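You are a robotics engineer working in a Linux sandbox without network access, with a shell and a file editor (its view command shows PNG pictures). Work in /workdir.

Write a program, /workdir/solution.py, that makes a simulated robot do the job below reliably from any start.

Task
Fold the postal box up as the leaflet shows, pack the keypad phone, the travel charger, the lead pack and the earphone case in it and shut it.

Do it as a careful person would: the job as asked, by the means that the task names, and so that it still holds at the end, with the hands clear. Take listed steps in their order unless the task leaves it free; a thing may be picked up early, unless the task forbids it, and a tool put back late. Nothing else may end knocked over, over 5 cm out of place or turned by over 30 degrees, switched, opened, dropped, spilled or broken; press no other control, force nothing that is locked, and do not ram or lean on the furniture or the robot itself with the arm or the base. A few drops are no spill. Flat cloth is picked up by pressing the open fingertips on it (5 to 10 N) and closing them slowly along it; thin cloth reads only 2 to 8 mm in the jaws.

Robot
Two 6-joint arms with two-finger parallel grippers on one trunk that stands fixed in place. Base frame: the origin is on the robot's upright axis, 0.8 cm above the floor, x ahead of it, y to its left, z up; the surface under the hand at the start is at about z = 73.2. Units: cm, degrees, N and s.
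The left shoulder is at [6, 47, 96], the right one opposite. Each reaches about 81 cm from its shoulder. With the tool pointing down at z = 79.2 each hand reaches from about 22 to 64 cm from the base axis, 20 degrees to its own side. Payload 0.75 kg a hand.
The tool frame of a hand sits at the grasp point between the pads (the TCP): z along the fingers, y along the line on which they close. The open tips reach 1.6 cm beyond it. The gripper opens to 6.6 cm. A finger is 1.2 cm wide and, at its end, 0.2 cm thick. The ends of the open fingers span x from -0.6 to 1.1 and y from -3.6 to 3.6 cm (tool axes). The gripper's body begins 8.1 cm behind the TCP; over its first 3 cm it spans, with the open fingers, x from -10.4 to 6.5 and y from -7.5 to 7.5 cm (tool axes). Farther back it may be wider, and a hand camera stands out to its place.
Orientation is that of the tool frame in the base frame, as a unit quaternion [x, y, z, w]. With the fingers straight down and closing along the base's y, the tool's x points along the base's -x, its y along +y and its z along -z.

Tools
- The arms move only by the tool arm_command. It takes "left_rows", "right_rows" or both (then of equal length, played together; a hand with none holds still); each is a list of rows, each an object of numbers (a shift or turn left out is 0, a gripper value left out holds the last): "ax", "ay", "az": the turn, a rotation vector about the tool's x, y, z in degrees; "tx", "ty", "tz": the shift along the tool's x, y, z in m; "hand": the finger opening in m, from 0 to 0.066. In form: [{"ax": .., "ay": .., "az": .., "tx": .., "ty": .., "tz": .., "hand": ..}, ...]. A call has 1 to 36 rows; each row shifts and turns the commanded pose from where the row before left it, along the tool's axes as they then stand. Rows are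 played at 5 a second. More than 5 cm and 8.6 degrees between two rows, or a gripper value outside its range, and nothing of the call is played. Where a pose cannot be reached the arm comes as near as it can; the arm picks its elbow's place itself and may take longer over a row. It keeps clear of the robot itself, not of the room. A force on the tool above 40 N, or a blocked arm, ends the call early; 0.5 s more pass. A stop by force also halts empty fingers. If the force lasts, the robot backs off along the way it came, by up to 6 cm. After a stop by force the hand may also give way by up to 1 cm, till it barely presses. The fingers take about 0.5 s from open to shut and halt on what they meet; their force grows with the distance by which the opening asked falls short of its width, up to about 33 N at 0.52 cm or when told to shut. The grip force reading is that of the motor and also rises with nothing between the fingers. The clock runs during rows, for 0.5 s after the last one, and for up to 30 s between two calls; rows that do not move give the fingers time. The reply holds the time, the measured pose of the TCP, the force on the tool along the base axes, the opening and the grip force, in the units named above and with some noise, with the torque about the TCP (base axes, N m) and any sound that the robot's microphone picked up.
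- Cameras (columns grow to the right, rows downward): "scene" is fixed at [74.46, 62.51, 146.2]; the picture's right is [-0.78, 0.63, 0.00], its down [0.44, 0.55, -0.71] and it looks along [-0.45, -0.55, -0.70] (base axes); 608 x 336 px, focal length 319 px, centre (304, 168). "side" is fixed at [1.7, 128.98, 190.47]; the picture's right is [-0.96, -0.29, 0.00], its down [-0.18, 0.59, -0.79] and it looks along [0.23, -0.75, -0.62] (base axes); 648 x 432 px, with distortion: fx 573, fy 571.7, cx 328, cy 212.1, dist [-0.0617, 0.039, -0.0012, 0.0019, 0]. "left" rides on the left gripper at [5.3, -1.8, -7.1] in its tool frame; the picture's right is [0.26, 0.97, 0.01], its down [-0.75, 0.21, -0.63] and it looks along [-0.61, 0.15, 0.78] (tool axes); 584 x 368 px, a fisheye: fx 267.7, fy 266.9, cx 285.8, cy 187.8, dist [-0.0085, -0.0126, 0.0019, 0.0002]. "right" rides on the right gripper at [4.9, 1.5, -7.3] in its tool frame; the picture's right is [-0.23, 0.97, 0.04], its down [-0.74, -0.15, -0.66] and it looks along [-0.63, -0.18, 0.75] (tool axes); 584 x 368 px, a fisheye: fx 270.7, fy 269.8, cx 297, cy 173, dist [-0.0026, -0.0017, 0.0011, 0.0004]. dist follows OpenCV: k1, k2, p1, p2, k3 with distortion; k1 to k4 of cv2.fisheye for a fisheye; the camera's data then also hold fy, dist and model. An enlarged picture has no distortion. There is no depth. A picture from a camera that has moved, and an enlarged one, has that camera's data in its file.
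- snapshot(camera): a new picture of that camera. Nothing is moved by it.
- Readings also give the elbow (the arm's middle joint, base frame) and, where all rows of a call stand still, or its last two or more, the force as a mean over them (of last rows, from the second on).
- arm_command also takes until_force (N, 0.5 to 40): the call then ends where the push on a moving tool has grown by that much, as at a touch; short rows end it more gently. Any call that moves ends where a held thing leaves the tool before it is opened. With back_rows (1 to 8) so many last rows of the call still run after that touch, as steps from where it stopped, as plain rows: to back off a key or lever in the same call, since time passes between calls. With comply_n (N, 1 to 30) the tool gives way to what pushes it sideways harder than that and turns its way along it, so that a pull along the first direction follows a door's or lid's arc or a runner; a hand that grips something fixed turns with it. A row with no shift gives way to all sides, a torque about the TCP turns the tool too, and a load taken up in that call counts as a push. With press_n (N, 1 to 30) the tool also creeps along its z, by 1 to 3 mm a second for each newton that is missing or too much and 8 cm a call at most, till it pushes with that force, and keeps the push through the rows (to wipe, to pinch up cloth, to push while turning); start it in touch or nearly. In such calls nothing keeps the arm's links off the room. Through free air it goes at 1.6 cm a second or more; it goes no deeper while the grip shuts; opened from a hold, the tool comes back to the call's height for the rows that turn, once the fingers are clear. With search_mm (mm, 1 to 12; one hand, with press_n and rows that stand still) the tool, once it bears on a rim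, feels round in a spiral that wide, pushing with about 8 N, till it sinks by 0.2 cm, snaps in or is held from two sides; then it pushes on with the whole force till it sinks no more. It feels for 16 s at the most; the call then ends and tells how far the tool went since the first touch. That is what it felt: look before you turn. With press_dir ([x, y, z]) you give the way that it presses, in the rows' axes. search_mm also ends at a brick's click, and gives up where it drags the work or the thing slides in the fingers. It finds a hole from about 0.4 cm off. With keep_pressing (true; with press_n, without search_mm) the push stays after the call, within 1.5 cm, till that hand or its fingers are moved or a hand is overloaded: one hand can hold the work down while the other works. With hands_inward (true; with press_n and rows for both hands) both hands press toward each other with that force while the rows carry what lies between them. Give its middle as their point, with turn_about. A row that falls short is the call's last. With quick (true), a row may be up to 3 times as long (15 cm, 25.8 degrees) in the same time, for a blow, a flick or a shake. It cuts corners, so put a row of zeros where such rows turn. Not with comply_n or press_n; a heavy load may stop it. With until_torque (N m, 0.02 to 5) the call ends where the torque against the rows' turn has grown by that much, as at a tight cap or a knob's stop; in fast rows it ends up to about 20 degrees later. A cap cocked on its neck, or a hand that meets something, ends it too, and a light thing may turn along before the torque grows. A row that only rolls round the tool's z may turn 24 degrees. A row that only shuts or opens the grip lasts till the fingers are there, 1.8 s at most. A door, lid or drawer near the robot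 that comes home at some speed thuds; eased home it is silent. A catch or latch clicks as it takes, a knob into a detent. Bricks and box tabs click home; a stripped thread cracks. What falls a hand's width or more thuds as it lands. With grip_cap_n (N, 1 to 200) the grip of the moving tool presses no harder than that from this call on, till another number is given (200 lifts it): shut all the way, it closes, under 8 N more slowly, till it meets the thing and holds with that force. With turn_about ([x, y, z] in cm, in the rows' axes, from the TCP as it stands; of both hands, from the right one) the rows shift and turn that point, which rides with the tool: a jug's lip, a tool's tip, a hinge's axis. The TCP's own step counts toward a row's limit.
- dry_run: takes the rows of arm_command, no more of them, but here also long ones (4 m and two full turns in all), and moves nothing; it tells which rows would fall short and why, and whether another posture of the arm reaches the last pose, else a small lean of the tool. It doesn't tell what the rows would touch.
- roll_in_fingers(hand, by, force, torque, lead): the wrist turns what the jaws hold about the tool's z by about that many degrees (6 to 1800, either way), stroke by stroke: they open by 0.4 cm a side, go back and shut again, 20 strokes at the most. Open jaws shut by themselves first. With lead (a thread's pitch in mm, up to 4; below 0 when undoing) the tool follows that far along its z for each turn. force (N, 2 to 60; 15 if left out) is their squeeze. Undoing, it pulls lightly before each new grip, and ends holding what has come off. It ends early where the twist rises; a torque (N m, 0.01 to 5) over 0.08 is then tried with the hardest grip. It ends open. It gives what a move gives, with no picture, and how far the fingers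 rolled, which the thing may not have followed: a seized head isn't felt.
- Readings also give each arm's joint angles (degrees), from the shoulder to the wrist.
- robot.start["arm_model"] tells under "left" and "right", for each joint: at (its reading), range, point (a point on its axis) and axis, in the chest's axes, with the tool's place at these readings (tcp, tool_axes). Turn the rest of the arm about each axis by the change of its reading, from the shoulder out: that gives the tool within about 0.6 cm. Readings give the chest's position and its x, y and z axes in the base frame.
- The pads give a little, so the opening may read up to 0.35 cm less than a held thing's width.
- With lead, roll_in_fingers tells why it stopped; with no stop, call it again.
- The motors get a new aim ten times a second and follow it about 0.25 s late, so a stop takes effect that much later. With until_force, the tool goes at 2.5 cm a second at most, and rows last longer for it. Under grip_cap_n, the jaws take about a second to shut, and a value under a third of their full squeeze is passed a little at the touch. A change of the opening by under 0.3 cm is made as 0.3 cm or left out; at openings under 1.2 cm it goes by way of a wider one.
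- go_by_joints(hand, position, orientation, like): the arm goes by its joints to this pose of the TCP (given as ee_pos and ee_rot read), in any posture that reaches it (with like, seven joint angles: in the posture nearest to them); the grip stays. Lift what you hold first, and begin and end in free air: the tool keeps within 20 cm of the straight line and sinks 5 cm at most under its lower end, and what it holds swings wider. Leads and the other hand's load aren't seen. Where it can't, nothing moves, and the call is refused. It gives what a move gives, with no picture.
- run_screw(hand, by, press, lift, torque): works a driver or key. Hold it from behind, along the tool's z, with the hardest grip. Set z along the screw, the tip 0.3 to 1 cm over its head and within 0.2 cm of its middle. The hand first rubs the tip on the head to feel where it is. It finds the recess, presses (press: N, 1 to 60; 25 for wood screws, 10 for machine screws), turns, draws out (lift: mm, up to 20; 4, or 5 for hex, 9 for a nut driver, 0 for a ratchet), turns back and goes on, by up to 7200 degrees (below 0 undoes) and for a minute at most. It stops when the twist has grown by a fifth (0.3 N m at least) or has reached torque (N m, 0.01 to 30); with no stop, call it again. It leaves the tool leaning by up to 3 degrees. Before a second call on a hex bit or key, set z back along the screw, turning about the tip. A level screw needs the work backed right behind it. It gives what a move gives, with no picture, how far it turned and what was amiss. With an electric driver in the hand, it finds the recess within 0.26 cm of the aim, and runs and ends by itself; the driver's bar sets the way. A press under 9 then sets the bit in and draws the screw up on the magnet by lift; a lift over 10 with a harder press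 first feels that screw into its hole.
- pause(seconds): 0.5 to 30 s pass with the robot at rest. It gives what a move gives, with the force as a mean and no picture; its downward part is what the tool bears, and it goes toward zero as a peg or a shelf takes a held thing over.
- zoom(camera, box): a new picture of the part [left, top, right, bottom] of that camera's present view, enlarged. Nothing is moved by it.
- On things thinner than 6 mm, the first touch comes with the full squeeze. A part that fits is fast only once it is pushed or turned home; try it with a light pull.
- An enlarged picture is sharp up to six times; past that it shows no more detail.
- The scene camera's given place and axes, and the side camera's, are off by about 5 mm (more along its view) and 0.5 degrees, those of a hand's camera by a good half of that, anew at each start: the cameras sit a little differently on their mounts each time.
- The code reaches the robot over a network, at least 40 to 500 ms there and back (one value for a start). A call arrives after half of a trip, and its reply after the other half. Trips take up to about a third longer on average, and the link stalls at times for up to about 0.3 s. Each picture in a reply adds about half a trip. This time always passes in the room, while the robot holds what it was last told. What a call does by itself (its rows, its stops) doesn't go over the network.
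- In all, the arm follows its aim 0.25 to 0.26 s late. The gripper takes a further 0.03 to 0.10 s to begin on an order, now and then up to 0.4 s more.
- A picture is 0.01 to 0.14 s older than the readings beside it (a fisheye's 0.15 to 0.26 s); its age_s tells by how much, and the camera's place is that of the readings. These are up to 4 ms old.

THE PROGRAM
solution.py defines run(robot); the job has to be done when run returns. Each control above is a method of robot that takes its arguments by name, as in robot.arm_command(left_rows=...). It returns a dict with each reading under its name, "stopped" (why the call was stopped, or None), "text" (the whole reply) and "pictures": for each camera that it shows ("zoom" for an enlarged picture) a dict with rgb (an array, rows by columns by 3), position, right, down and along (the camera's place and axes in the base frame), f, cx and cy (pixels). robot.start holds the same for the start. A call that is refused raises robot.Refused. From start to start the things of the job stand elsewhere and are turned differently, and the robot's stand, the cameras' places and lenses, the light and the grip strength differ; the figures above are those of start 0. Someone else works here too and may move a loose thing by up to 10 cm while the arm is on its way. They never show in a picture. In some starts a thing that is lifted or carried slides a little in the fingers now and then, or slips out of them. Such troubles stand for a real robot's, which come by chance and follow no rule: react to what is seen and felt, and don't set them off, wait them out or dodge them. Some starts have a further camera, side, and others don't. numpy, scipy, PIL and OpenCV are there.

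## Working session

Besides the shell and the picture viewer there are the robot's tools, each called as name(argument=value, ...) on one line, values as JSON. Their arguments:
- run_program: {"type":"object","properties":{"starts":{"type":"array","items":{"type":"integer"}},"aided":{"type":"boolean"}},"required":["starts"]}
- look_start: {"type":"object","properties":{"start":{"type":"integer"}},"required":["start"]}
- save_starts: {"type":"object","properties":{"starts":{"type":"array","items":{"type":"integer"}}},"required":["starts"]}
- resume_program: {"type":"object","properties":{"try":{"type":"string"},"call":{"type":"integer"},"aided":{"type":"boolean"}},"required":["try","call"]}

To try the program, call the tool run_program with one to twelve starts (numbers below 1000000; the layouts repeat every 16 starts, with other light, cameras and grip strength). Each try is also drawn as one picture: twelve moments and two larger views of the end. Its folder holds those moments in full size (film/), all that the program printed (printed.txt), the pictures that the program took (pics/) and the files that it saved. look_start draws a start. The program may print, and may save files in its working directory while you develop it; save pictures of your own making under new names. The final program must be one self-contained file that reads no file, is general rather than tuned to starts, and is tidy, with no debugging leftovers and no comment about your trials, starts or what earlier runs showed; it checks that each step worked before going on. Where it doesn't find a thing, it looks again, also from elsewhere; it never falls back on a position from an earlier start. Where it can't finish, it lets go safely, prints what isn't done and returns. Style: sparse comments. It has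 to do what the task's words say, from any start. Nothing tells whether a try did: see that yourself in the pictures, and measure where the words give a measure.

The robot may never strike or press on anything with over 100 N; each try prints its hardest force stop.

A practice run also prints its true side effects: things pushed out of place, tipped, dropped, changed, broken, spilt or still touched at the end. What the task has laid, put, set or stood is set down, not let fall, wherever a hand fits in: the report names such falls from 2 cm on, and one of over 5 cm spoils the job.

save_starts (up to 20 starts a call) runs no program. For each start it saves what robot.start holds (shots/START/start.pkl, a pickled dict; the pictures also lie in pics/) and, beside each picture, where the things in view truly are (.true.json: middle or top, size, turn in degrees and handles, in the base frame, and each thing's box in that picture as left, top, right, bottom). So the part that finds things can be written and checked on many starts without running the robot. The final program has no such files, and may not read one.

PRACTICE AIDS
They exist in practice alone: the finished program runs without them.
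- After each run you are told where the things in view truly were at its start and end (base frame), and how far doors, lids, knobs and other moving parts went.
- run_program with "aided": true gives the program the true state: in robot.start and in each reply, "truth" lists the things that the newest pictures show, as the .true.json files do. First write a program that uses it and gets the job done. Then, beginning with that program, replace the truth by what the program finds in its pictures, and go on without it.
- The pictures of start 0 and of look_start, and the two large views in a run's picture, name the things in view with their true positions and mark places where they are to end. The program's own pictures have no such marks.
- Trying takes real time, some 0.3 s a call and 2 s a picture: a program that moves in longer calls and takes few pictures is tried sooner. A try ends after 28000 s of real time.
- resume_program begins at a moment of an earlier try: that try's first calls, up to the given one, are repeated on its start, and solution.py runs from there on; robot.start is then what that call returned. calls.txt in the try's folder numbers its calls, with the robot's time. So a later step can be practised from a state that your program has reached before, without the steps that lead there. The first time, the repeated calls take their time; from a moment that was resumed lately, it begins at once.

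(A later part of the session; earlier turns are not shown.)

```bash
cd /workdir; cat src/g_moves.py src/h_plan.py
```

```text
# One moment of a move, in the box's frame: the working hand, the creases as bent then, the push that it takes.
Stage = namedtuple('Stage', 'pose opening bent push point way lift held', defaults=(None, np.zeros(3), None, np.zeros(3), np.eye(4), ()))
Loose = namedtuple('Loose', 'names low high')
CREASE_STIFFNESS = 0.009
SPIN = (0, 180)


def hand(frame, pitch, spin=0):
    """The tool with its fingertips about a frame's origin, closing along its y and tilted about that line."""
    return frame @ shift(z=0.5 * abs(sin(pitch))) @ turn(Y, pitch) @ pose(DOWN) @ turn(Z, spin) @ shift(-0.28, 0, -TIP_Z)


def set_after(bend):
    return 0.6 * max(bend - 15, 0)


def bend_for(set_angle):
    return 15 + set_angle / 0.6


def spring(box, name, angle):
    return CREASE_STIFFNESS * WIDTH[name] * max(angle - max(box.angles[name], set_after(angle)), 0)


class Press:
    """Shut fingers that hold a flat panel on the table."""

    def __init__(self, xs, ys, force=30):
        self.ranges = dict(hold_x=xs, hold_y=ys, hold_turn=(-270, 0, 270), hold_lean=(-35, 0, 35), hold_pitch=(-40, 0, 40))
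        self.force = force

    @staticmethod
    def pose(p):
        return hand(shift(p.hold_x, p.hold_y, HALF) @ turn(Z, p.hold_turn) @ turn(X, p.hold_lean), p.hold_pitch)


class Move:
    """A way of working: what the other hand holds, what it takes up, and the creases that it leaves in doubt."""

    hold = item = None
    loose = ()


class Sweep(Move):
    """A fingertip takes a flat panel up by its cut edge, gets under it and carries it round its crease."""

    def __init__(self, box, name, hold, to, top=31, thrust=None):
        self.box, self.name, self.hold, self.to, self.top = box, name, hold, to, top
        self.thrust = thrust or 2.2 * WIDTH[name] / LENGTH[name]
        self.last, self.first_lean, self.upright, self.narrow = name, -4, 110, 3.0
        ears = [ear for ear in PANELS if PANELS[ear][0] == name and box.angles[ear] < 20]
        self.loose = [Loose([name], 0, 112)] + [Loose(ears, -49, 0)] * bool(ears)
        self.ranges = dict(along=(-3.2, 0, 3.2), pitch=(-35, 0, 35), lean=(-36, -30, -20), last_lean=(-25, -8, -2), spin=SPIN)

    def bent(self, angle):
        return {self.name: angle}

    def edge(self, bent=None):
        """The cut edge in the crease's frame, and the slope of the panel that it belongs to."""
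        T = inv(self.box.crease(self.name)) @ self.box.crease(self.last, bent)
        T = T @ turn(X, {**self.box.angles, **(bent or {})}[self.last])
        return apply(T, (0, LENGTH[self.last], -HALF)), (np.degrees(np.arctan2(T[2, 1], T[1, 1])) + 45) % 360 - 45

    def stage(self, p, bent, lean, thrust=0, lift=0, depth=0, opening=WIDE, inner=False):
        """The edge lies on a finger, depth from its tip; on a panel steeper than the finger, the tip pushes."""
        crease, (edge, angle) = self.box.crease(self.name), self.edge(bent)
        slope, panel = np.maximum(angle, (114 if inner else 84) + lean), crease[:3, :3] @ rot(X, angle)
        tip = edge + vec(p.along, -depth * cos(slope), -depth * sin(slope))
        tip[..., 2] = np.maximum(tip[..., 2], -HALF - 0.17 * sin(lean))
        frame = crease @ pose(p=tip) @ turn(X, lean) @ shift(y=opening / 2 if inner else -opening / 2)
        return Stage(hand(frame, p.pitch, p.spin), opening, bent, panel @ (0, -thrust, lift), apply(crease, tip), panel[:, 2])

    def flat(self):
        return self.edge()[0][2] < 0.4

    def beside(self, p):
        stage = self.stage(p, {}, self.first_lean) if self.flat() else self.swung(p, self.edge()[1])
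        return Stage(pose(p=0.7 * self.box.crease(self.name)[:3, 1] + 0.4 * Z) @ stage.pose, stage.opening)

    def lifted(self, p, angle, thrust):
        return self.stage(p, self.bent(angle), p.lean + 0.7 * max(angle - 30, 0), thrust, min(angle / 12, 1) * 0.55 * self.thrust, 0.1)

    def swung(self, p, angle):
        edge, rest = self.edge()
        depth = np.interp(angle, (rest + 25, rest + 55), (min(edge[2] + HALF, 1.2), 1.2)) + np.interp(angle, (70, 110), (0, 0.5))
        bent, lean = self.bent(angle), p.lean + (p.last_lean - p.lean) * min(angle / self.upright, 1)
        lift = spring(self.box, self.last, bent[self.last]) / (LENGTH[self.last] - np.interp(angle, (60, 80), (0, depth)))
        return self.stage(p, bent, lean, np.interp(angle, (15, 45), (0.25 * self.thrust, 0)), lift, depth,
                          np.interp(angle, (90, 130), (WIDE, self.narrow)))

    def stroke(self, p):
        rest = self.edge()[1]
        return [self.swung(p, angle) for angle in np.r_[rest, np.linspace(rest, self.to, int((self.to - rest) / 5) + 2)]]

    def stages(self, p):
        return [self.beside(p)] + [self.stage(p, {}, p.lean, self.thrust)] * int(self.flat()) + [
            self.swung(p, angle) for angle in np.linspace(self.edge()[1], self.to, 4)[1:]]


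class Hem(Sweep):
    """The inner wall is pushed over while the front wall stays down, so that they stay square to each other."""

    CREASES = ('front', 'rim', 'inner')
    PATH = [(9, 9, 8), (12, 14, 11), (10, 25, 12), (9, 45, 13), (8, 85, 12), (8, 150, 8)]

    def __init__(self, box, hold, to):
        super().__init__(box, 'front', hold, to, 59, 4.0)
        self.last, self.upright = 'inner', 70
        self.loose = [Loose(['front'], 0, 42), Loose(['rim'], 0, 105)]
        self.ranges['last_lean'] = (-3, 2, 6)

    def bent(self, angle):
        """The three creases' shares of the inner wall's slope."""
        rest = [self.box.angles[name] for name in self.CREASES]
        path = np.maximum([rest] + self.PATH, rest)
        return {name: np.interp(angle, path.sum(1), column) for name, column in zip(self.CREASES, path.T)}


class Roll(Sweep):
    """One finger raises the front wall and backs it while the other turns the inner wall down inside."""

    # The inner fingertip's distance from the wall and its height, the lean, two creases, the push inward and down.
    PATH = [(3.1, 6.1, -35, 70, 0, 3, 0), (3.1, 5.0, -24, 88, 3, 1, 3), (3.1, 3.8, -8, 92, 25, 0, 6),
            (3.1, 1.9, 8, 92, 55, 0, 5), (3.0, 0.15, 16, 92, 58, 0, 4), (0.84, 0.35, 16, 80, 100, -2, 0)]

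    def __init__(self, box, hold):
        super().__init__(box, 'front', hold, 89, thrust=7.0)
        self.first_lean, self.upright, self.narrow = -26, 85, WIDE
        self.loose = [Loose(['front'], 0, 98), Loose(['inner'], -14, 105)]
        self.ranges.update(lean=(-40, -34, -28), last_lean=(-42, -37, -34))

    def rolled(self, p, t):
        inside, height, lean, rim, inner, inward, down = (np.interp(t, range(len(self.PATH)), row) for row in zip(*self.PATH))
        crease, tip = self.box.crease('front'), vec(p.along, -inside, height)
        opening = max((inside + 0.2) / cos(lean), (inside + 0.2) * cos(lean) + (5 - height) * sin(lean - 6))
        return Stage(hand(crease @ pose(p=tip) @ turn(X, lean) @ shift(y=opening / 2), p.pitch, p.spin), opening,
                     {'front': 90, 'rim': rim, 'inner': inner}, crease[:3, :3] @ (0, -inward, -down), apply(crease, tip),
                     -Z if t <= 4 else -crease[:3, 1])

    def stroke(self, p):
        return super().stroke(p) + [self.stage(p, self.bent(self.to), p.last_lean, 0, 4, 1.2, opening) for opening in (5.9, 5.2, 4.5)]

    def stages(self, p):
        return super().stages(p) + [self.rolled(p, 4)]


class Lid(Sweep):
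    """The lid raises the back wall, and then comes over the tray."""

    def __init__(self, box, hold, to):
        super().__init__(box, 'back', hold, to, 45, 3.5)
        self.last, self.first_lean = 'lid', -38
        self.loose = [Loose(['back'], 0, 98), Loose(['lid'], -7, 98)]
        self.ranges.update(lean=(-50, -44, -38), last_lean=(-48, -40, -20))

    def bent(self, angle):
        lid = max(angle - 90, self.box.angles['lid'])
        return {'back': angle - lid, 'lid': lid}

    def swung(self, p, angle):
        lean = p.lean + (p.last_lean - p.lean) * np.interp(angle, (90, 180), (0, 1))
        depth = min(np.interp(angle, (60, 135, 160), (2.2, 4, 7)), 1.2 * self.edge(self.bent(angle))[0][2])
        return self.stage(p, self.bent(angle), lean, 0, 0.8, depth)


class Guide:
    """Shut fingers that come in from the front."""

    ranges = dict(hold_way=(-45, 0, 45), hold_turn=(-270, 0, 270), hold_lean=(38, 45, 52))
    force = 3

    @staticmethod
    def pose(p, y=-9.3, z=3.2):
        return shift(0, y, z) @ turn(Z, p.hold_way) @ turn(X, p.hold_lean) @ hand(turn(Z, p.hold_turn), 0)


class Shut(Lid):
    """One finger brings the lid over while the other comes to back the box, so that the flap can be pushed in."""

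    ENTRY = 155

    def __init__(self, box):
        super().__init__(box, Guide, 172)
        self.ranges = dict(along=(-0.3, 0, 0.3), pitch=(-35, 0, 35), lean=(-66, -60, -54), spin=SPIN)

    def swung(self, p, angle):
        reach, lid = np.interp(angle, (75, 125), (12.3, 5.85)), max(angle, self.ENTRY) - 90
        across, down = reach * sin(lid), reach * cos(lid) + 1.4
        lean = p.lean + (-np.degrees(np.arctan2(down, across)) - p.lean) * np.interp(angle, (90, self.ENTRY), (0, 1))
        opening = min(np.hypot(across, down), np.interp(angle, (90, 140), (0, WIDE)))
        return self.stage(p, self.bent(angle), lean, 0, 8 / reach, LENGTH['lid'] - reach, opening, True)

    def stages(self, p):
        return super().stages(p) + [self.swung(p, self.ENTRY)._replace(held=(-12, 10))]

    def on_flap(self, p, lid, flap, off=0):
        T = self.box.crease('flap', {'back': 90, 'lid': lid}) @ turn(X, flap)
        point = apply(T, (0, 2.3, -0.3 - off))
        push = T[:3, 2] * (off == 0) * (spring(self.box, 'flap', flap) + 2) / 2.3
        return Stage(Guide.pose(p, *point[1:]), 0, {'lid': lid, 'flap': flap}, push, point, T[:3, 2])

    def pressed(self, p, angle, force):
        return self.stage(p, self.bent(angle), -34, 0, force, LENGTH['lid'] - 5.85, 6.2, True)

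    @staticmethod
    def on_rim(p):
        return Stage(Guide.pose(p, -8.3, 5), 0, push=-3 * Z, point=vec(0, -8.3, 5))


class Tuck(Move):
    """A fingertip leads an ear round the end of its wall, low down: pushed higher up, the wall tips and the ear digs in."""

    ranges = dict(pitch=(14, 25, 42), last_lean=(10, 22, 28), spin=SPIN)

    def __init__(self, box, name, hold, to):
        self.box, self.name, self.hold, self.to = box, name, hold, to
        self.loose = [Loose([name], -49, 119)]

    def stage(self, p, angle):
        _, _, way, outline = PANELS[self.name]
        out, end = np.sign(outline[0, 0]), way[1]
        along, onward = vec(-out * sin(angle), end * cos(angle), 0), -vec(out * cos(angle), end * sin(angle), 0)
        tip = vec(out * SIDE_X, end * EAR_Y, 1.6) + 4.4 * along - (0.2 + 0.45 * abs(sin(angle))) * onward
        opening, lean = np.interp(angle, (60, 130), (5.5, 2.0)), np.interp(angle, (90, 150), (0, 1)) * p.last_lean
        frame = pose(p=tip) @ turn(Z, 90) @ turn(X, -out * lean) @ shift(y=out * opening / 2)
        return Stage(hand(frame, end * p.pitch, p.spin), opening, {self.name: max(angle + 10, self.box.angles[self.name])},
                     onward * spring(self.box, self.name, angle) / 4.4, tip, onward)

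    def stroke(self, p, count=16):
        return [self.stage(p, angle) for angle in np.linspace(self.box.angles[self.name] - 30, self.to, count)]

    def stages(self, p):
        return self.stroke(p, 3) + [self.stage(p, 120)]


class Carry(Move):
    """The box slides to a new place, held by a standing panel."""

    opening = 2.5

    def __init__(self, box, handle, target):
        self.box, self.handle, self.lift = box, handle, inv(box.place) @ target
        span = WIDTH[handle] / 2 - 3.5
        self.ranges = dict(along=(-span, 0, span), pitch=(-45, 0, 45), spin=SPIN)

    def grip(self, p):
        frame = self.box.crease(self.handle) @ turn(X, self.box.angles[self.handle] - 90)
        return hand(frame @ shift(p.along, 0, LENGTH[self.handle] - 2.6), p.pitch, p.spin)

    def stages(self, p, count=4):
        lifts = [blend(np.eye(4), self.lift, t) for t in np.linspace(0, 1, count)]
        return [Stage(lift @ self.grip(p), self.opening, lift=lift) for lift in lifts]


class Drag(Carry):
    """The flat blank slides along under the fingertips of both hands."""

    opening, hold = 0, Press((-9, 0, 9), (-8, -3, 6), 7)

    def __init__(self, box, target):
        super().__init__(box, 'lid', target)
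        self.ranges = dict(x=(-9, 0, 9), y=(16, 22, 28), spin=(-270, 0, 270), lean=(-35, 0, 35), pitch=(-40, 0, 40))

    def grip(self, p):
        return hand(shift(p.x, p.y, HALF) @ turn(Z, p.spin) @ turn(X, p.lean), p.pitch)


class Put(Move):
    """A thing is taken across its width and set down at a place in the box's frame."""

    ranges = dict(along=(-0.7, 0, 0.7), pitch=(-40, 0, 40), spin=SPIN, flip=SPIN)

    def __init__(self, item, slot=None):
        self.item, self.slot = item, slot

    @staticmethod
    def grip(p):
        return hand(shift(p.along, 0, 0.4), p.pitch, p.spin)

    def stages(self, p):
        return [Stage(self.slot @ turn(Z, p.flip) @ self.grip(p), self.item.size[1])]


class Planner(Rig):
    """Chooses the hands' stances for a move, and the place where the box has to lie for it."""

    def grasp_cost(self, arm, item, T, place):
        return self.hand_cost(arm, T, WIDE, self.box.solids(), place, but=item)[0]

    def move_cost(self, move, worker, p, place):
        holder, last = self.other(worker), None
        cost = self.grasp_cost(worker, move.item, move.item.place @ move.grip(p), place) if move.item else 0
        for stage in move.stages(p):
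            panels = self.box.solids(stage.bent, stage.lift)
            more, q = self.hand_cost(worker, place @ stage.pose, stage.opening, panels, place, but=move.item)
            more += 0.15 * short_of(4.5, worker.give(q, wrench(place[..., :3, :3] @ stage.push))[1])
            balls = worker.balls(q, stage.opening)
            more += short_of(distance(panels, apply(inv(place), balls[0][..., -14:, :])), 5.5).max(-1)
            more += short_of(distance(self.fixtures + [PLATFORM], apply(place @ stage.lift, self.box.corners(stage.bent))), 1.0).max(-1)
            if stage.point is not None:
                tip = carried(place, stage.point)
                more += short_of(-outside_by(self.top, tip), 1.5) * (tip[..., 2] < self.table + 0.3)
            if move.hold:
                T = stage.lift @ move.hold.pose(p, *stage.held)
                held, held_q = self.hand_cost(holder, place @ T, 0, panels, place)
                sunk = holder.kin.forward(held_q + holder.give(held_q, wrench(-0.8 * move.hold.force * Z))[0])
                more += held + short_of(distance([PLATFORM], apply(sunk, np.vstack(HOUSINGS))), 2.5).max(-1)
                more += 0.01 * short_of(15, abs(np.cross((stage.pose - T)[..., :3, 3], stage.push)[..., 2]))
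                more += 0.5 * self.crowding(balls, holder.balls(held_q, 0))
                q = np.concatenate([q, held_q], -1)
            cost, last = np.maximum(cost, more) + 0.1 * more + (0 if last is None else 0.1 * short_of(100, np.abs(q - last).max(-1))), q
        return cost

    def place_cost(self, place, items):
        """The box should lie on the table, and rather not where a thing is."""
        feet = apply(place, block((-SIDE_X, SIDE_X), (-WALL_Y, FLAP_Y if self.box.angles['back'] < 15 else WALL_Y), [0]))
        cost = short_of(-outside_by(self.top, feet), 2.0).max(-1)
        for item in items:
            cost = cost + 0.04 * short_of(distance([item.solid], apply(place, self.box.points())).min(-1), 3).clip(0, 3)
        return cost

    def stance(self, move):
        options = []
        for arm in self.arms:
            best = self.search(lambda p: self.move_cost(move, arm, p, self.box.place),
                               {**move.ranges, **(move.hold.ranges if move.hold else {})})
            best.arm = arm
            options.append(best)
        return min(options, key=lambda best: best.score)

    def place_for(self, move):
        here = self.box.place

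        def place(p):
            return shift(p.dx, p.dy) @ here @ shift(y=8) @ turn(Z, p.yaw) @ shift(y=-8)

        ranges = dict(dx=(-20, 0, 20), dy=(-35, 0, 35), yaw=(-70, 0, 70), **move.ranges, **(move.hold.ranges if move.hold else {}))
        items, self.items = self.items, {}
        lying = [item for name, item in items.items() if name not in self.packed]
        options = [self.search(lambda p: self.move_cost(move, arm, p, place(p)) + self.place_cost(place(p), lying), ranges, 30)
                   for arm in self.arms]
        best, self.items = min(options, key=lambda best: best.score), items
        return place(best), best
```

```bash
cd /workdir; cat src/i_fold.py src/j_job.py
```

```text
class Folder(Handler):
    """Carries out the moves on the box."""

    def press(self, arm, T, force):
        self.hover(arm, T, 0)
        self.descend(arm, T)
        self.move(arm, arm.goal, wrench(-force * Z, TIP_Z * arm.goal[:3, 2]))

    def play(self, arm, stages, jaws=True, more=0, rest=0, step=0.7, angle=5.0):
        """Plays stages while the other hand takes up what the table's friction cannot; returns how far it trails."""
        place, holder = self.box.place, self.other(arm)
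        poses = place @ [stage.pose for stage in stages]
        points = [apply(T, TIP_Z * Z) if stage.point is None else apply(place, stage.point) for stage, T in zip(stages, poses)]
        forces = np.array([stage.push + more * stage.way for stage in stages]) @ place[:3, :3].T
        tracks = {arm: self.track(arm, poses, wrench(forces, points - poses[:, :3, 3]),
                                  [stage.opening for stage in stages] if jaws else None, step, angle)}
        if holder.engaged:
            level = np.array([push[:3] * (1, 1, 0) for _, push, _ in tracks[arm]])
            forces = holder.push[2] * Z - level * (1 - 2.5 / np.maximum(norm(level), 2.5))[:, None]
            tracks[holder] = [(holder.aim, push, None) for push in wrench(forces, TIP_Z * holder.goal[:3, 2])]
        self.send(tracks, rest)
        self.note(arm, stages[-1], more)
        return (points[-1] - apply(arm.pose @ inv(arm.goal), points[-1])) @ place[:3, :3]

    def drive(self, arm, stages, piece, stuck=4.0):
        """Plays stages piece by piece; what the hand trails by is made up partly by force and partly by way."""
        force = lead = 0
        for i in list(range(0, len(stages), piece)) + [-1, -1]:
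            part = stages[i:][:piece]
            soft = arm.give(arm.aim, wrench(self.box.place[:3, :3] @ part[-1].way))[1]
            miss = self.play(arm, part, more=np.clip(force + lead / soft, -5, 14))
            lag = miss @ part[-1].way
            if part[-1] is stages[-1] and lag < 0.15 or norm(miss) > 2.5 and lag < 0 or lag > stuck:
                break
            share = 1 / (1 + 25 * soft ** 2)
            force, lead = force + 0.7 * lag * (1 - share) / soft, lead + 0.7 * lag * share
        return miss

    def prepare(self, move):
        """Finds a stance; where there is none, makes room and moves the box first."""
        p = self.stance(move)
        for _ in range(3):
            if p.fault < 0.5:
                break
            target, better = self.place_for(move)
            if better.fault > p.fault - 0.3:
                break
            tips = [apply(target @ stage.pose, np.vstack(fingers(stage.opening))[::8]) for stage in move.stages(better)]
            self.clear(np.vstack(tips + [apply(blend(self.box.place, target, t), self.box.points()) for t in (0.3, 0.65, 1)]))
            self.carry(target)
            if move.item:
                move.item = self.locate(move.item.name)
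            p = self.stance(move)
        if p.fault > 4:
            raise Failed('the hands find no room')
        return p

    def clear(self, taken):
        sights = self.overview()
        for name in ITEMS:
            if name not in self.packed:
                self.find_item(name, sights)
                if distance([self.items[name].solid], taken).min() < 1.2:
                    self.set_aside(name, np.vstack([taken, apply(self.box.place, self.box.points())]))

    def carry(self, target):
        for share in (1, 0.5, 0.25):
            goal, angles = blend(self.box.place, target, share), self.box.angles
            if max(np.divide(gap(self.box.place, goal), (0.6, 2))) < 1:
                return
            moves = [Carry(self.box, name, goal) for name in ('side+', 'side-', 'front') if angles[name] > 70]
            moves += [Drag(self.box, goal)] * (angles['back'] < 5)
            move, p = min(((move, self.stance(move)) for move in moves), key=lambda pair: pair[1].score + 0.3 * bool(pair[0].hold))
            if p.fault < 1 / share:
                break
        before = self.box.place
        (self.drag if move.hold else self.pull)(move, p)
        self.box.place = goal
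        for arm in self.arms:
            self.withdraw(arm)
        self.look()
        for name in self.packed:
            self.items[name].place = self.box.place @ inv(before) @ self.items[name].place

    def pull(self, move, p):
        self.hover(p.arm, move.grip(p), 4.0)
        self.confirm()
        self.descend(p.arm, move.grip(p), 3.5)
        self.jaws(p.arm, 0)
        self.play(p.arm, move.stages(p, 8), False, step=1.2, angle=3)
        self.settle(p.arm, 0.3)
        self.jaws(p.arm, 4.0)

    def drag(self, move, p):
        spots, tracks = {p.arm: move.grip(p), self.other(p.arm): move.hold.pose(p)}, {}
        far, wide = gap(np.eye(4), move.lift)
        lifts = np.array([stage.lift for stage in move.stages(p, int(far + wide / 2) + 3)])
        for arm, T in spots.items():
            self.press(arm, T, move.hold.force)
            poses = self.box.place @ lifts @ T
            ways = np.gradient(poses[:, :3, 3], axis=0)
            pushes = wrench(move.hold.force * (0.25 * ways / (norm(ways)[:, None] + 0.05) - Z))
            tracks[arm] = [(q, push, None) for q, push in zip(arm.joints(poses), pushes)]
        self.confirm()
        self.send(tracks)

    def confirm(self):
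        before = self.box.place
        self.look()
        if gap(before, self.box.place)[0] > 2:
            raise Failed('the box has moved')

    def lift(self, move, p):
        """Takes a flat panel up by friction, far enough for its edge to stay off the table."""
        arm = p.arm
        for thrust in move.thrust * np.array([1, 1.2, 1.4, 1.2, 1.6]):
            if not move.flat():
                return
            self.descend(arm, move.beside(p).pose)
            flat = move.stage(p, {}, move.first_lean, 0, -6)
            self.play(arm, [flat._replace(pose=shift(z=-0.4) @ move.beside(p).pose), move.stage(p, {}, move.first_lean, thrust, -6),
                            move.stage(p, {}, p.lean, thrust, -1)], step=0.3, angle=3)
            stages = [move.lifted(p, t * move.top, thrust * min(2.5 - 2 * t, 1)) for t in np.linspace(0, 1, 16)]
            self.drive(arm, stages, 6, 0.06 * move.top)
            self.play(arm, [move.lifted(p, 0.7 * move.top, 0.3 * thrust), move.beside(p)], step=0.4)
            self.look([group._replace(low=0, high=min(group.high, self.box.angles[group.names[0]] + 42)) for group in move.loose])
        raise Failed(f'the {move.name} does not come up')

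    def swing(self, move, p):
        if move.beside(p).opening != p.arm.asked:
            self.withdraw(p.arm)
            self.hover(p.arm, *move.beside(p)[:2])
        self.descend(p.arm, move.beside(p).pose)
        self.drive(p.arm, move.stroke(p), 4)
        sets = {name: max(set_after(angle), self.box.angles[name]) for name, angle in move.bent(move.to).items()}
        self.box.angles.update(sets)
        back = [move.swung(p, angle) for angle in np.linspace(move.to, move.edge()[1] - 15, 9)[1:]]
        self.play(p.arm, back, step=1.5)
        self.withdraw(p.arm)

    def begin(self, move):
        p = self.prepare(move)
        self.press(self.other(p.arm), move.hold.pose(p), move.hold.force)
        self.hover(p.arm, *move.stages(p)[0][:2])
        self.confirm()
        return p

    def sweep(self, move):
        p = self.begin(move)
        self.lift(move, p)
        self.swing(move, p)

    def roll(self, move):
        p = self.begin(move)
        self.lift(move, p)
        self.descend(p.arm, move.beside(p).pose)
        self.drive(p.arm, move.stroke(p), 5)
        self.drive(p.arm, [move.rolled(p, t) for t in np.linspace(0, 4, 12)], 3)
        self.heard = ''
        for _ in range(4):
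            self.play(p.arm, [move.rolled(p, t) for t in np.linspace(4, 5, 6)])
            self.jaws(p.arm, 0, rest=4)
            self.send({p.arm: [(p.arm.aim, FREE, p.arm.opening + wider) for wider in np.repeat((0.35, 0.7, 1.05), 3)]})
            if self.heard:
                break
        self.box.angles.update(front=89, rim=84, inner=95)
        self.withdraw(p.arm, 3.8)

    def tuck(self, move):
        p = self.begin(move)
        stages = move.stroke(p)
        self.descend(p.arm, stages[0].pose)
        self.drive(p.arm, stages[1:], 5)
        self.play(p.arm, [move.stage(p, angle)._replace(push=np.zeros(3)) for angle in (140, 110, 80)], step=1.5)
        self.withdraw(p.arm)

    def put(self, move):
        p = self.prepare(move)
        self.transfer(p, move.item, self.box.place @ move.slot @ turn(Z, p.flip))

    def together(self, p, rear, front):
        """The rear hand takes up what the front one pushes with."""
        place, tracks = self.box.place, {}
        for arm, stage, push in ((p.arm, rear, rear.push - front.push * Y), (self.other(p.arm), front, front.push)):
            load = wrench(place[:3, :3] @ push, place[:3, :3] @ (stage.point - stage.pose[:3, 3]))
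            tracks[arm] = self.track(arm, place @ stage.pose, load, stage.opening, step=0.4)
        self.send(tracks)
        self.note(p.arm, rear)

    def shut(self, move):
        p = self.prepare(move)
        rear, front = p.arm, self.other(p.arm)
        self.hover(front, Guide.pose(p), 0)
        self.descend(front, Guide.pose(p))
        self.hover(rear, *move.beside(p)[:2])
        self.confirm()
        self.descend(rear, move.beside(p).pose)
        self.drive(rear, [move.swung(p, angle) for angle in np.linspace(move.edge()[1], move.ENTRY, 24)], 4)
        self.look([Loose(['back'], 83, 97), Loose(['lid'], 49, 77)])
        lid, flap = self.box.angles['lid'], self.box.angles['flap']
        self.move(front, self.box.place @ [Guide.pose(p, -12, 5), Guide.pose(p, -12, 10), move.on_flap(p, lid, flap, 1).pose])
        self.settle(front)
        for angle in np.linspace(flap, 115, 4):
            self.together(p, move.swung(p, move.ENTRY), move.on_flap(p, lid, angle))
        for lid, flap in ((70, 114), (75, 112), (79, 106), (82, 100)):
            self.together(p, move.swung(p, 88 + lid), move.on_flap(p, lid, flap))
        for angle, force in ((172, 1.5), (175, 2), (178, 3), (181, 3), (183, 4), (178, 0), (170, 0), (158, 0)):
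            self.together(p, move.pressed(p, angle, force), move.on_rim(p))
        self.box.angles.update(back=89, lid=92, flap=88)
        for arm in (rear, front):
            self.move(arm, shift(z=[0, 6]) @ arm.goal, FREE, step=0.7)


ON_BASE, ON_LID = Press((-7, 0, 7), (-6, 0, 6)), Press((-7, 0, 7), (16, 21.7, 27))
WALLS, WINGS = ['side+', 'side-'], ['wing+', 'wing-']
EARS = [end + ' ear' + tag for end in ('front', 'back') for tag in '+-']


class Job(Folder):
    """The leaflet's steps, each repeated till the pictures show it done."""

    def attempt(self, work, move):
        try:
            work(move)
        except Failed as trouble:
            print('trying again:', trouble)
        for arm in sorted(self.arms, key=lambda arm: -arm.push[2]):
            self.withdraw(arm)
        self.look(move.loose)

    def fold(self, names, least, work, plan):
        """Works on creases, the handiest first; plan makes the move from a crease's name and its tries so far."""
        tries = dict.fromkeys(names, 0)
        while True:
            due = [name for name in names if self.box.angles[name] < least - 1.5 * tries[name]]
            if not due:
                return
            name = min(due, key=lambda name: self.stance(plan(name, 0)).score) if due[1:] else due[0]
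            if tries[name] == 5:
                raise Failed(f'the {name} does not stay folded')
            self.attempt(work, plan(name, tries[name]))
            tries[name] += 1

    def raise_sides(self):
        self.fold(WALLS, 79, self.sweep, lambda name, tries: Sweep(self.box, name, ON_BASE, 171 + 2 * tries))

    def turn_in_ears(self):
        self.fold(EARS, 78, self.tuck, lambda name, tries: Tuck(self.box, name, ON_BASE, 163 + 2 * tries))
        self.fold(WALLS, 87, self.sweep, lambda name, tries: Sweep(self.box, name, ON_BASE, 97 + 18 * tries))

    def roll_front_wall(self):
        self.fold(['rim'], 62, self.sweep, lambda name, tries: Hem(self.box, ON_BASE, 160 + 3 * tries))
        self.fold(['front'], 82, self.roll, lambda name, tries: Roll(self.box, ON_BASE))

    def fold_lid_edges(self):
        self.fold(WINGS, 89, self.sweep, lambda name, tries: Sweep(self.box, name, ON_LID, 172 + 2 * tries))
        self.fold(['flap'], 55, self.sweep, lambda name, tries: Sweep(self.box, name, Press((-7, 0, 7), (17.5, 20, 24)), 122 + 6 * tries))

    def raise_back_wall(self):
        self.fold(['back'], 20, self.sweep, lambda name, tries: Lid(self.box, Press((-7, 0, 7), (-5, 0, 4), 15), 120 + 5 * tries))

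    @staticmethod
    def slot(item):
        """Two rows, with room for the fingers beside each thing."""
        long, wide = item.size[:2] / 2
        x, y, yaw = {'earphone case': (8.4 - wide, 3.7, 90), 'keypad phone': (long - 9.4, 6.8 - wide, 0),
                     'lead pack': (long - 9.2, wide - 5.2, 0), 'travel charger': (5.2, wide - 5.1, 0)}[item.name]
        return shift(x, y, HALF) @ turn(Z, yaw)

    def check_packed(self, name):
        item = self.locate(name)
        corners = apply(inv(self.box.place) @ item.place, vec(*item.outline(-0.4).T, 0))
        self.packed.discard(name)
        if (outside_by(rectangle(-10, 10, -6.8, 7.6), corners) < 0).all():
            self.packed.add(name)
        return name in self.packed

    def pack(self):
        for name in ('earphone case', 'keypad phone', 'lead pack', 'travel charger') * 2:
            for _ in range(3):
                if not self.check_packed(name):
                    self.attempt(self.put, Put(self.items[name], self.slot(self.items[name])))
                else:
                    break
        if len(self.packed) < len(ITEMS):
            raise Failed('not in the box: ' + ', '.join(set(ITEMS) - self.packed))

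    def shut_lid(self):
        self.fold(['lid'], 87, self.shut, lambda name, tries: Shut(self.box))
```

```bash
cd /workdir; cat src/c_item.py src/f_sight.py src/h_watch.py
```

```text
# Rough length, width and height, and the colour that marks each thing.
ITEMS = {
    'keypad phone': ((11.2, 4.85, 1.65), lambda r, g, b, pale: r > 1.12 * g + np.maximum(g - b, 0) + 6),
    'lead pack': ((9.5, 4.5, 2.0), lambda r, g, b, pale: g > 1.1 * np.maximum(r, b) + 5),
    'earphone case': ((5.65, 5.05, 2.05), lambda r, g, b, pale: (b > 1.65 * r + 6) & (b > 1.3 * g)),
    'travel charger': ((5.8, 3.65, 2.1), lambda r, g, b, pale: (pale > 0.5) & (g < 0.58 * (r + b))),
}


class Item:
    """A thing to be packed; its place is the middle of its underside, with x along it."""

    def __init__(self, name, place, size):
        self.name, self.place, self.size = name, place, np.array(size)

    def outline(self, margin=0.0):
        long, wide = self.size[:2] / 2 + margin
        return rectangle(-long, long, -wide, wide)

    @property
    def solid(self):
        return prism(self.outline(), -5, self.size[2]) @ inv(self.place)


CARD_TINT = np.array([1.19, 1.0, 0.7])


class Stand:
    """A camera that is fixed in the room."""

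    SPREAD = np.array([0.5, 0.5, 1.0, 0.009, 0.009, 0.009])

    def __init__(self, start, side):
        self.side, self.view = side, View(start['pictures'][side])
        self.errors, self.gains = np.zeros(6), np.ones(3)

    def camera_pose(self, q, errors):
        return self.view.T @ twist(errors)


class Sight(View):
    """A picture, with where the arms were in it."""

    def __init__(self, pic, camera, arms):
        super().__init__(pic)
        self.camera, self.q = camera, None
        self.open = np.zeros((self.h, self.w), np.float32)
        self.open[3:-3, 3:-3] = 1
        balls = [np.c_[arm.balls(arm.q, arm.opening)][-13 * (arm is camera):] for arm in arms]
        self.balls = np.vstack(balls) + (0, 0, 0, 0.6)
        if camera in arms:
            self.q = camera.kin.inverse(self.T @ inv(camera.camera))
            cv2.circle(self.open, (self.w // 2, self.h // 2), int(0.485 * self.w) + 100, 0, 200)
            for finger in fingers(camera.opening):
                outline = cv2.convexHull(np.int32(self.pixels(finger, camera.camera @ twist(camera.errors[12:]))))
                cv2.fillConvexPoly(self.open, outline, 0)
                cv2.polylines(self.open, [outline], True, 0, 24)
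        self.develop()

    def develop(self):
        self.T = self.camera.camera_pose(self.q, self.camera.errors)
        self.colour = cv2.GaussianBlur(np.float32(self.rgb * self.camera.gains), (0, 0), 0.7)
        red, green, blue = cv2.split(cv2.GaussianBlur(self.colour, (0, 0), 1.0))
        self.card = np.clip(20 * (red - blue) / (red + green + blue + 30) - 1.1, 0, 1) * (red < 1.7 * green) * (red > green)
        self.tone = self.colour[..., 0] - 0.5 * self.colour[..., 2]
        self.pale = np.float32(self.colour.min(2) > min(20 + 1.7 * np.percentile(green[self.open > 0], 15), 150)) * (1 - self.card)

    def softened(self, mask, size, at):
        return cv2.GaussianBlur(mask * self.open, (0, 0), size * self.f[0] / norm(self.T[:3, 3] - at))

    def sees(self, pts, solids):
        eye = self.T[:3, 3]
        rays, far = unit(pts - eye), norm(pts - eye)
        centres = self.balls[:, :3] - eye
        along = np.clip(rays @ centres.T, 0, far[:, None])
        behind_arm = (norm(centres) ** 2 - along * (2 * rays @ centres.T - along) < self.balls[:, 3] ** 2).any(1)
        return (sample(self.open, self.pixels(pts)) > 0.99) & ~behind_arm & ~blocked(solids, eye, rays, far - 0.45)

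    def edges(self, box, others, reach, bent=None, chosen=slice(None)):
        """Seeks the card's outline and its dark cut edges within reach of where they should be."""
        index = np.arange(len(EDGES.panel))[chosen]
        frames, eye = (box.place @ stacked(box.panels(bent)))[EDGES.panel[index]], self.T[:3, 3]
        pts, normal, fluted = carried(frames, EDGES.point[index]), frames[:, :3, 2], EDGES.fluted[index]
        way = carried(frames, EDGES.point[index] + EDGES.way[index]) - pts
        ray, out = unit(pts - eye), np.cross(way, normal)
        across = unit(np.cross(way, ray))
        face, band = -(ray * normal).sum(1), -(ray * out).sum(1)
        across *= np.where((across * out).sum(1) < 0, -1, 1)[:, None]
        lift = HALF * np.sign(face) * np.where(band < 0, 1, fluted - 1.0)
        scale, slabs = self.f[0] / norm(pts - eye), box.solids(bent, box.place)
        beyond = pts + across * np.maximum(0.45, 3.5 / scale)[:, None]
        outline = ~blocked(slabs, eye, unit(beyond - eye), 999)
        width = 2 * HALF * abs((across * normal).sum(1)) * scale * (band > 0)
        due = (outline | fluted & (width > 0.8)) & self.sees(pts + normal * HALF * np.sign(face)[:, None], slabs + others)
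        if not due.any():
            return None
        index, lift, pts, normal, way, across, scale, outline, width = (
            a[due] for a in (index, lift, pts, normal, way, across, scale, outline, width))
        pts = pts + normal * lift[:, None]
        px = self.pixels(pts)
        tangent, outward = self.pixels(pts + 0.2 * way) - px, unit(self.pixels(pts + 0.1 * across) - px)[:, None]
        steps = np.linspace(-1, 1, 31)
        span = np.maximum(reach * scale, 2.5)[:, None, None] * outward
        line, side = px[:, None] + span * steps[:, None], (1.5 + width / 2)[:, None, None] * outward
        inner, middle, outer = (sum(sample(self.tone, line + k * side + t * tangent[:, None]) for t in (-1, 0, 1)) for k in (-1, 0, 1))
        within, without = (sample(self.card, line + k * (side + 2 * outward)) for k in (-1, 1))
        strength = np.where(outline[:, None], abs(inner - outer), 2 * (np.minimum(inner, outer) - middle)) / (inner.max(1)[:, None] + 30)
        rows, peaks = np.arange(len(px)), (strength >= np.roll(strength, 1, 1)) & (strength > np.roll(strength, -1, 1))
        merit = strength * peaks * within * np.where(outline[:, None], 1 - 0.7 * without, without) * (1 - 0.5 * steps ** 2)
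        best = merit[:, 1:-1].argmax(1) + 1
        before, top, after = (strength[rows, best + k] for k in (-1, 0, 1))
        step = steps[best] + np.clip((after - before) / np.maximum(2 * top - before - after, 1e-6), -1, 1) / 30
        spot = px + span[:, 0] * step[:, None]
        plane = unit(np.cross(self.rays(spot, np.eye(4)), self.rays(spot + unit(tangent), np.eye(4))))
        return SimpleNamespace(sight=self, panel=EDGES.panel[index], point=EDGES.point[index] + lift[:, None] * Z, plane=plane,
                               found=merit[rows, best] > 0.14, blur=np.hypot(0.6 / scale, 0.03 + reach / 8), px=px, spot=spot)

    def spot(self, name, level, top, solids):
        """Whole patches of a thing's colour and size, each with a weight."""
        size, marks = ITEMS[name]
        eye, found = self.T[:3, 3], []
        px = np.argwhere(marks(*cv2.split(self.colour), self.pale) & (self.open > 0))[:, ::-1]
        pts = self.on_plane(np.vstack([px, (0, 0)]), level)
        for hull in clumps(pts[outside_by(top, pts) < 1, :2], 0.5):
            raised = np.float32(hull + (eye[:2] - hull) * 0.85 * size[2] / (eye[2] - level))
            area, foot = cv2.intersectConvexConvex(hull, raised) if len(hull) > 3 else (0, None)
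            if area > 0.5 * size[0] * size[1]:
                place, length, width = enclosing(foot, level)
                misfit = max(abs(length / size[0] - 1), abs(width / size[1] - 1))
                around = vec(*(hull + 0.3 * unit(hull - hull.mean(0))).T, level + 0.8)
                if misfit < 0.27 and area > 0.7 * length * width and self.sees(around, solids).all():
                    weight = self.f[0] * (eye[2] - level) ** 4 / norm(eye - place[:3, 3]) ** 5 / max(misfit, 0.15)
                    found.append((weight, Item(name, place, (length, width, size[2]))))
        return found


class Watcher(Planner):
    """Finds the box in the pictures and keeps track of it."""

    JITTER = np.repeat((0.04, 0.0008), 3)

    def __init__(self, robot):
        super().__init__(robot)
        self.stands = [Stand(robot.start, name) for name in robot.start['pictures'] if name not in SIDES]

    def snap(self, camera):
        return Sight(self.robot.snapshot(camera=camera.side)['pictures'][camera.side], camera, self.arms)

    def enlarge(self, stand, pts):
        view = stand.view
        px = view.pixels(pts, stand.camera_pose(None, stand.errors))
        low = np.clip(px.min(0) - 10, 0, (view.w - 60, view.h - 40))
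        high = np.clip(px.max(0) + 10, low + (60, 40), (view.w, view.h))
        reply = self.robot.zoom(camera=stand.side, box=[int(v) for v in (*low, *high)])
        return Sight(reply['pictures']['zoom'], stand, self.arms)

    def matches(self, sights, reach, *more):
        others = [PLATFORM] + self.fixtures + self.things()
        return [match for match in (sight.edges(self.box, others, reach, *more) for sight in sights) if match]

    def guesses(self, sights, far, yaws):
        """For each range of turns, the place where the box covers the most card."""
        start, pts = self.box.place, carried(stacked(self.box.panels())[FACES.panel], FACES.point)
        masks, middle = [sight.softened(sight.card, 0.6, start[:3, 3]) for sight in sights], shift(*pts.mean(0)[:2])

        def place(p):
            return shift(p.dx, p.dy) @ start @ middle @ turn(Z, p.yaw) @ inv(middle)

        def cost(p):
            return -100 * sum(sample(mask, sight.pixels(apply(place(p), pts))).mean(1) for sight, mask in zip(sights, masks))

        return [place(self.search(cost, dict(dx=(-far, 0, far), dy=(-far, 0, far), yaw=yaw), 18, 30)) for yaw in yaws]

    def fit(self, sights, spreads, reaches, chosen=slice(None)):
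        """Adjusts the box's place, creases and cameras, each within its spread, till the edges lie on those seen."""
        box = self.box
        spreads = {**spreads, **dict.fromkeys(sights, self.JITTER)}
        state = {'place': np.r_[box.place[:3, 3], heading(box.place)], **box.angles, **dict.fromkeys(sights, np.zeros(6)),
                 **{camera: camera.errors for camera in self.arms + self.stands}}
        ends = np.cumsum([np.size(spread) for spread in spreads.values()])
        slots = {key: np.arange(end - np.size(spread), end).reshape(np.shape(spread)) for (key, spread), end in zip(spreads.items(), ends)}
        x = np.zeros(ends[-1])
        for camera in set(self.arms + self.stands) & set(spreads):
            x[slots[camera]], state[camera] = camera.errors / spreads[camera], 0

        def value(key, x):
            return state[key] + x[..., slots[key]] * spreads[key] if key in slots else state[key]

        def place(x):
            return pose(rot(Z, value('place', x)[..., 3]), value('place', x)[..., :3])

        def misses(match, x):
            sight = match.sight
            eye = sight.camera.camera_pose(sight.q, value(sight.camera, x)) @ twist(value(sight, x))
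            frames = (inv(eye) @ place(x))[..., None, :, :] @ stacked(panel_poses({name: value(name, x) for name in PANELS}))
            return (carried(frames[:, match.panel], match.point) * match.plane).sum(-1) * match.found / match.blur

        for reach in reaches:
            parts = []
            for match in self.matches(sights, reach, None, chosen):
                used = np.hstack([slots[key] for key in ('place', *PANELS, match.sight, match.sight.camera) if key in slots])
                miss = misses(match, np.vstack([x, x + 0.002 * np.eye(len(x))[used]]))
                parts.append((used, x[used], miss[0], (miss[1:] - miss[0]) / 0.002))
            for loose in (4, 2, 1, 1):
                known, pull = np.eye(len(x)), x.copy()
                for used, then, miss, slope in parts:
                    miss = miss + (x[used] - then) @ slope
                    weighted = slope * 0.3 / (1 + (miss / loose / 2) ** 2) ** 2
                    known[np.ix_(used, used)] += weighted @ slope.T
                    pull[used] += weighted @ miss
                x = x - np.linalg.solve(known, pull)
            box.place = place(x)
            box.angles = {name: float(value(name, x)) for name in PANELS}
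            for sight in sights:
                sight.camera.errors = value(sight.camera, x)
                sight.T = sight.camera.camera_pose(sight.q, sight.camera.errors) @ twist(value(sight, x))
        doubt = np.sqrt(np.diag(np.linalg.inv(known)))
        return {key: doubt[slot] * spreads[key] for key, slot in slots.items()}

    def agreement(self, sights, chosen=slice(None)):
        return np.concatenate([np.zeros(10)] + [match.found for match in self.matches(sights, 0.25, None, chosen)]).mean()

    def follow(self, sights, chosen):
        """Finds the box's place by the chosen edges, also where it has been moved."""
        def attempt(place):
            self.box.place = place
            self.fit(sights, {'place': np.array([2, 2, 0.001, 5])}, (1.6, 1.6, 1, 0.6, 0.4), chosen)
            return self.agreement(sights, chosen), self.box.place

        tried = [attempt(self.box.place)]
        if tried[0][0] < 0.55:
            tried += [attempt(place) for place in self.guesses(sights, 12, [(yaw - 12, yaw, yaw + 12) for yaw in (-24, 0, 24)])]
        self.box.place = max(tried, key=lambda entry: entry[0] + 0.08 * (entry is tried[0]))[1]

    def scan(self, sights, loose):
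        """Tries the loose creases through their ranges."""
        def bent(angles):
            return {name: angle for group, angle in zip(loose, angles) for name in group.names}

        def merit(angles, reach):
            return sum((match.found - 0.4).sum() for match in self.matches(sights, reach, bent(angles)))

        reach = 0.9 if 'lid' in loose[-1].names else 0.4
        rough = sorted(product(*(np.arange(group.low, group.high + 1, 7.0) for group in loose)), key=lambda angles: -merit(angles, reach))
        fine = [np.add(near, step) for near in rough[:4] for step in product((-2.3, 0, 2.3), repeat=len(loose))]
        self.box.angles.update(bent(max(fine, key=lambda angles: merit(angles, 0.3))))

    def measure(self, sights, loose):
        """Brings the box up to date; tells whether the loose panels were seen well."""
        names = {name for group in loose for name in group.names}
        moved = np.array([bool(lineage(name) & names) for name in PANELS])[EDGES.panel]
        self.follow(sights, ~moved)
        if loose:
            self.scan(sights, loose)
        spreads = {name: 8.0 if name in names else 4.0 for name, angle in self.box.angles.items() if name in names or angle}
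        doubt = self.fit(sights, {'place': np.array([1, 1, 0.001, 3]), **spreads}, (0.5, 0.35, 0.25))
        return not loose or doubt[loose[0].names[0]] < 2.5 and self.agreement(sights, moved) > 0.5
```

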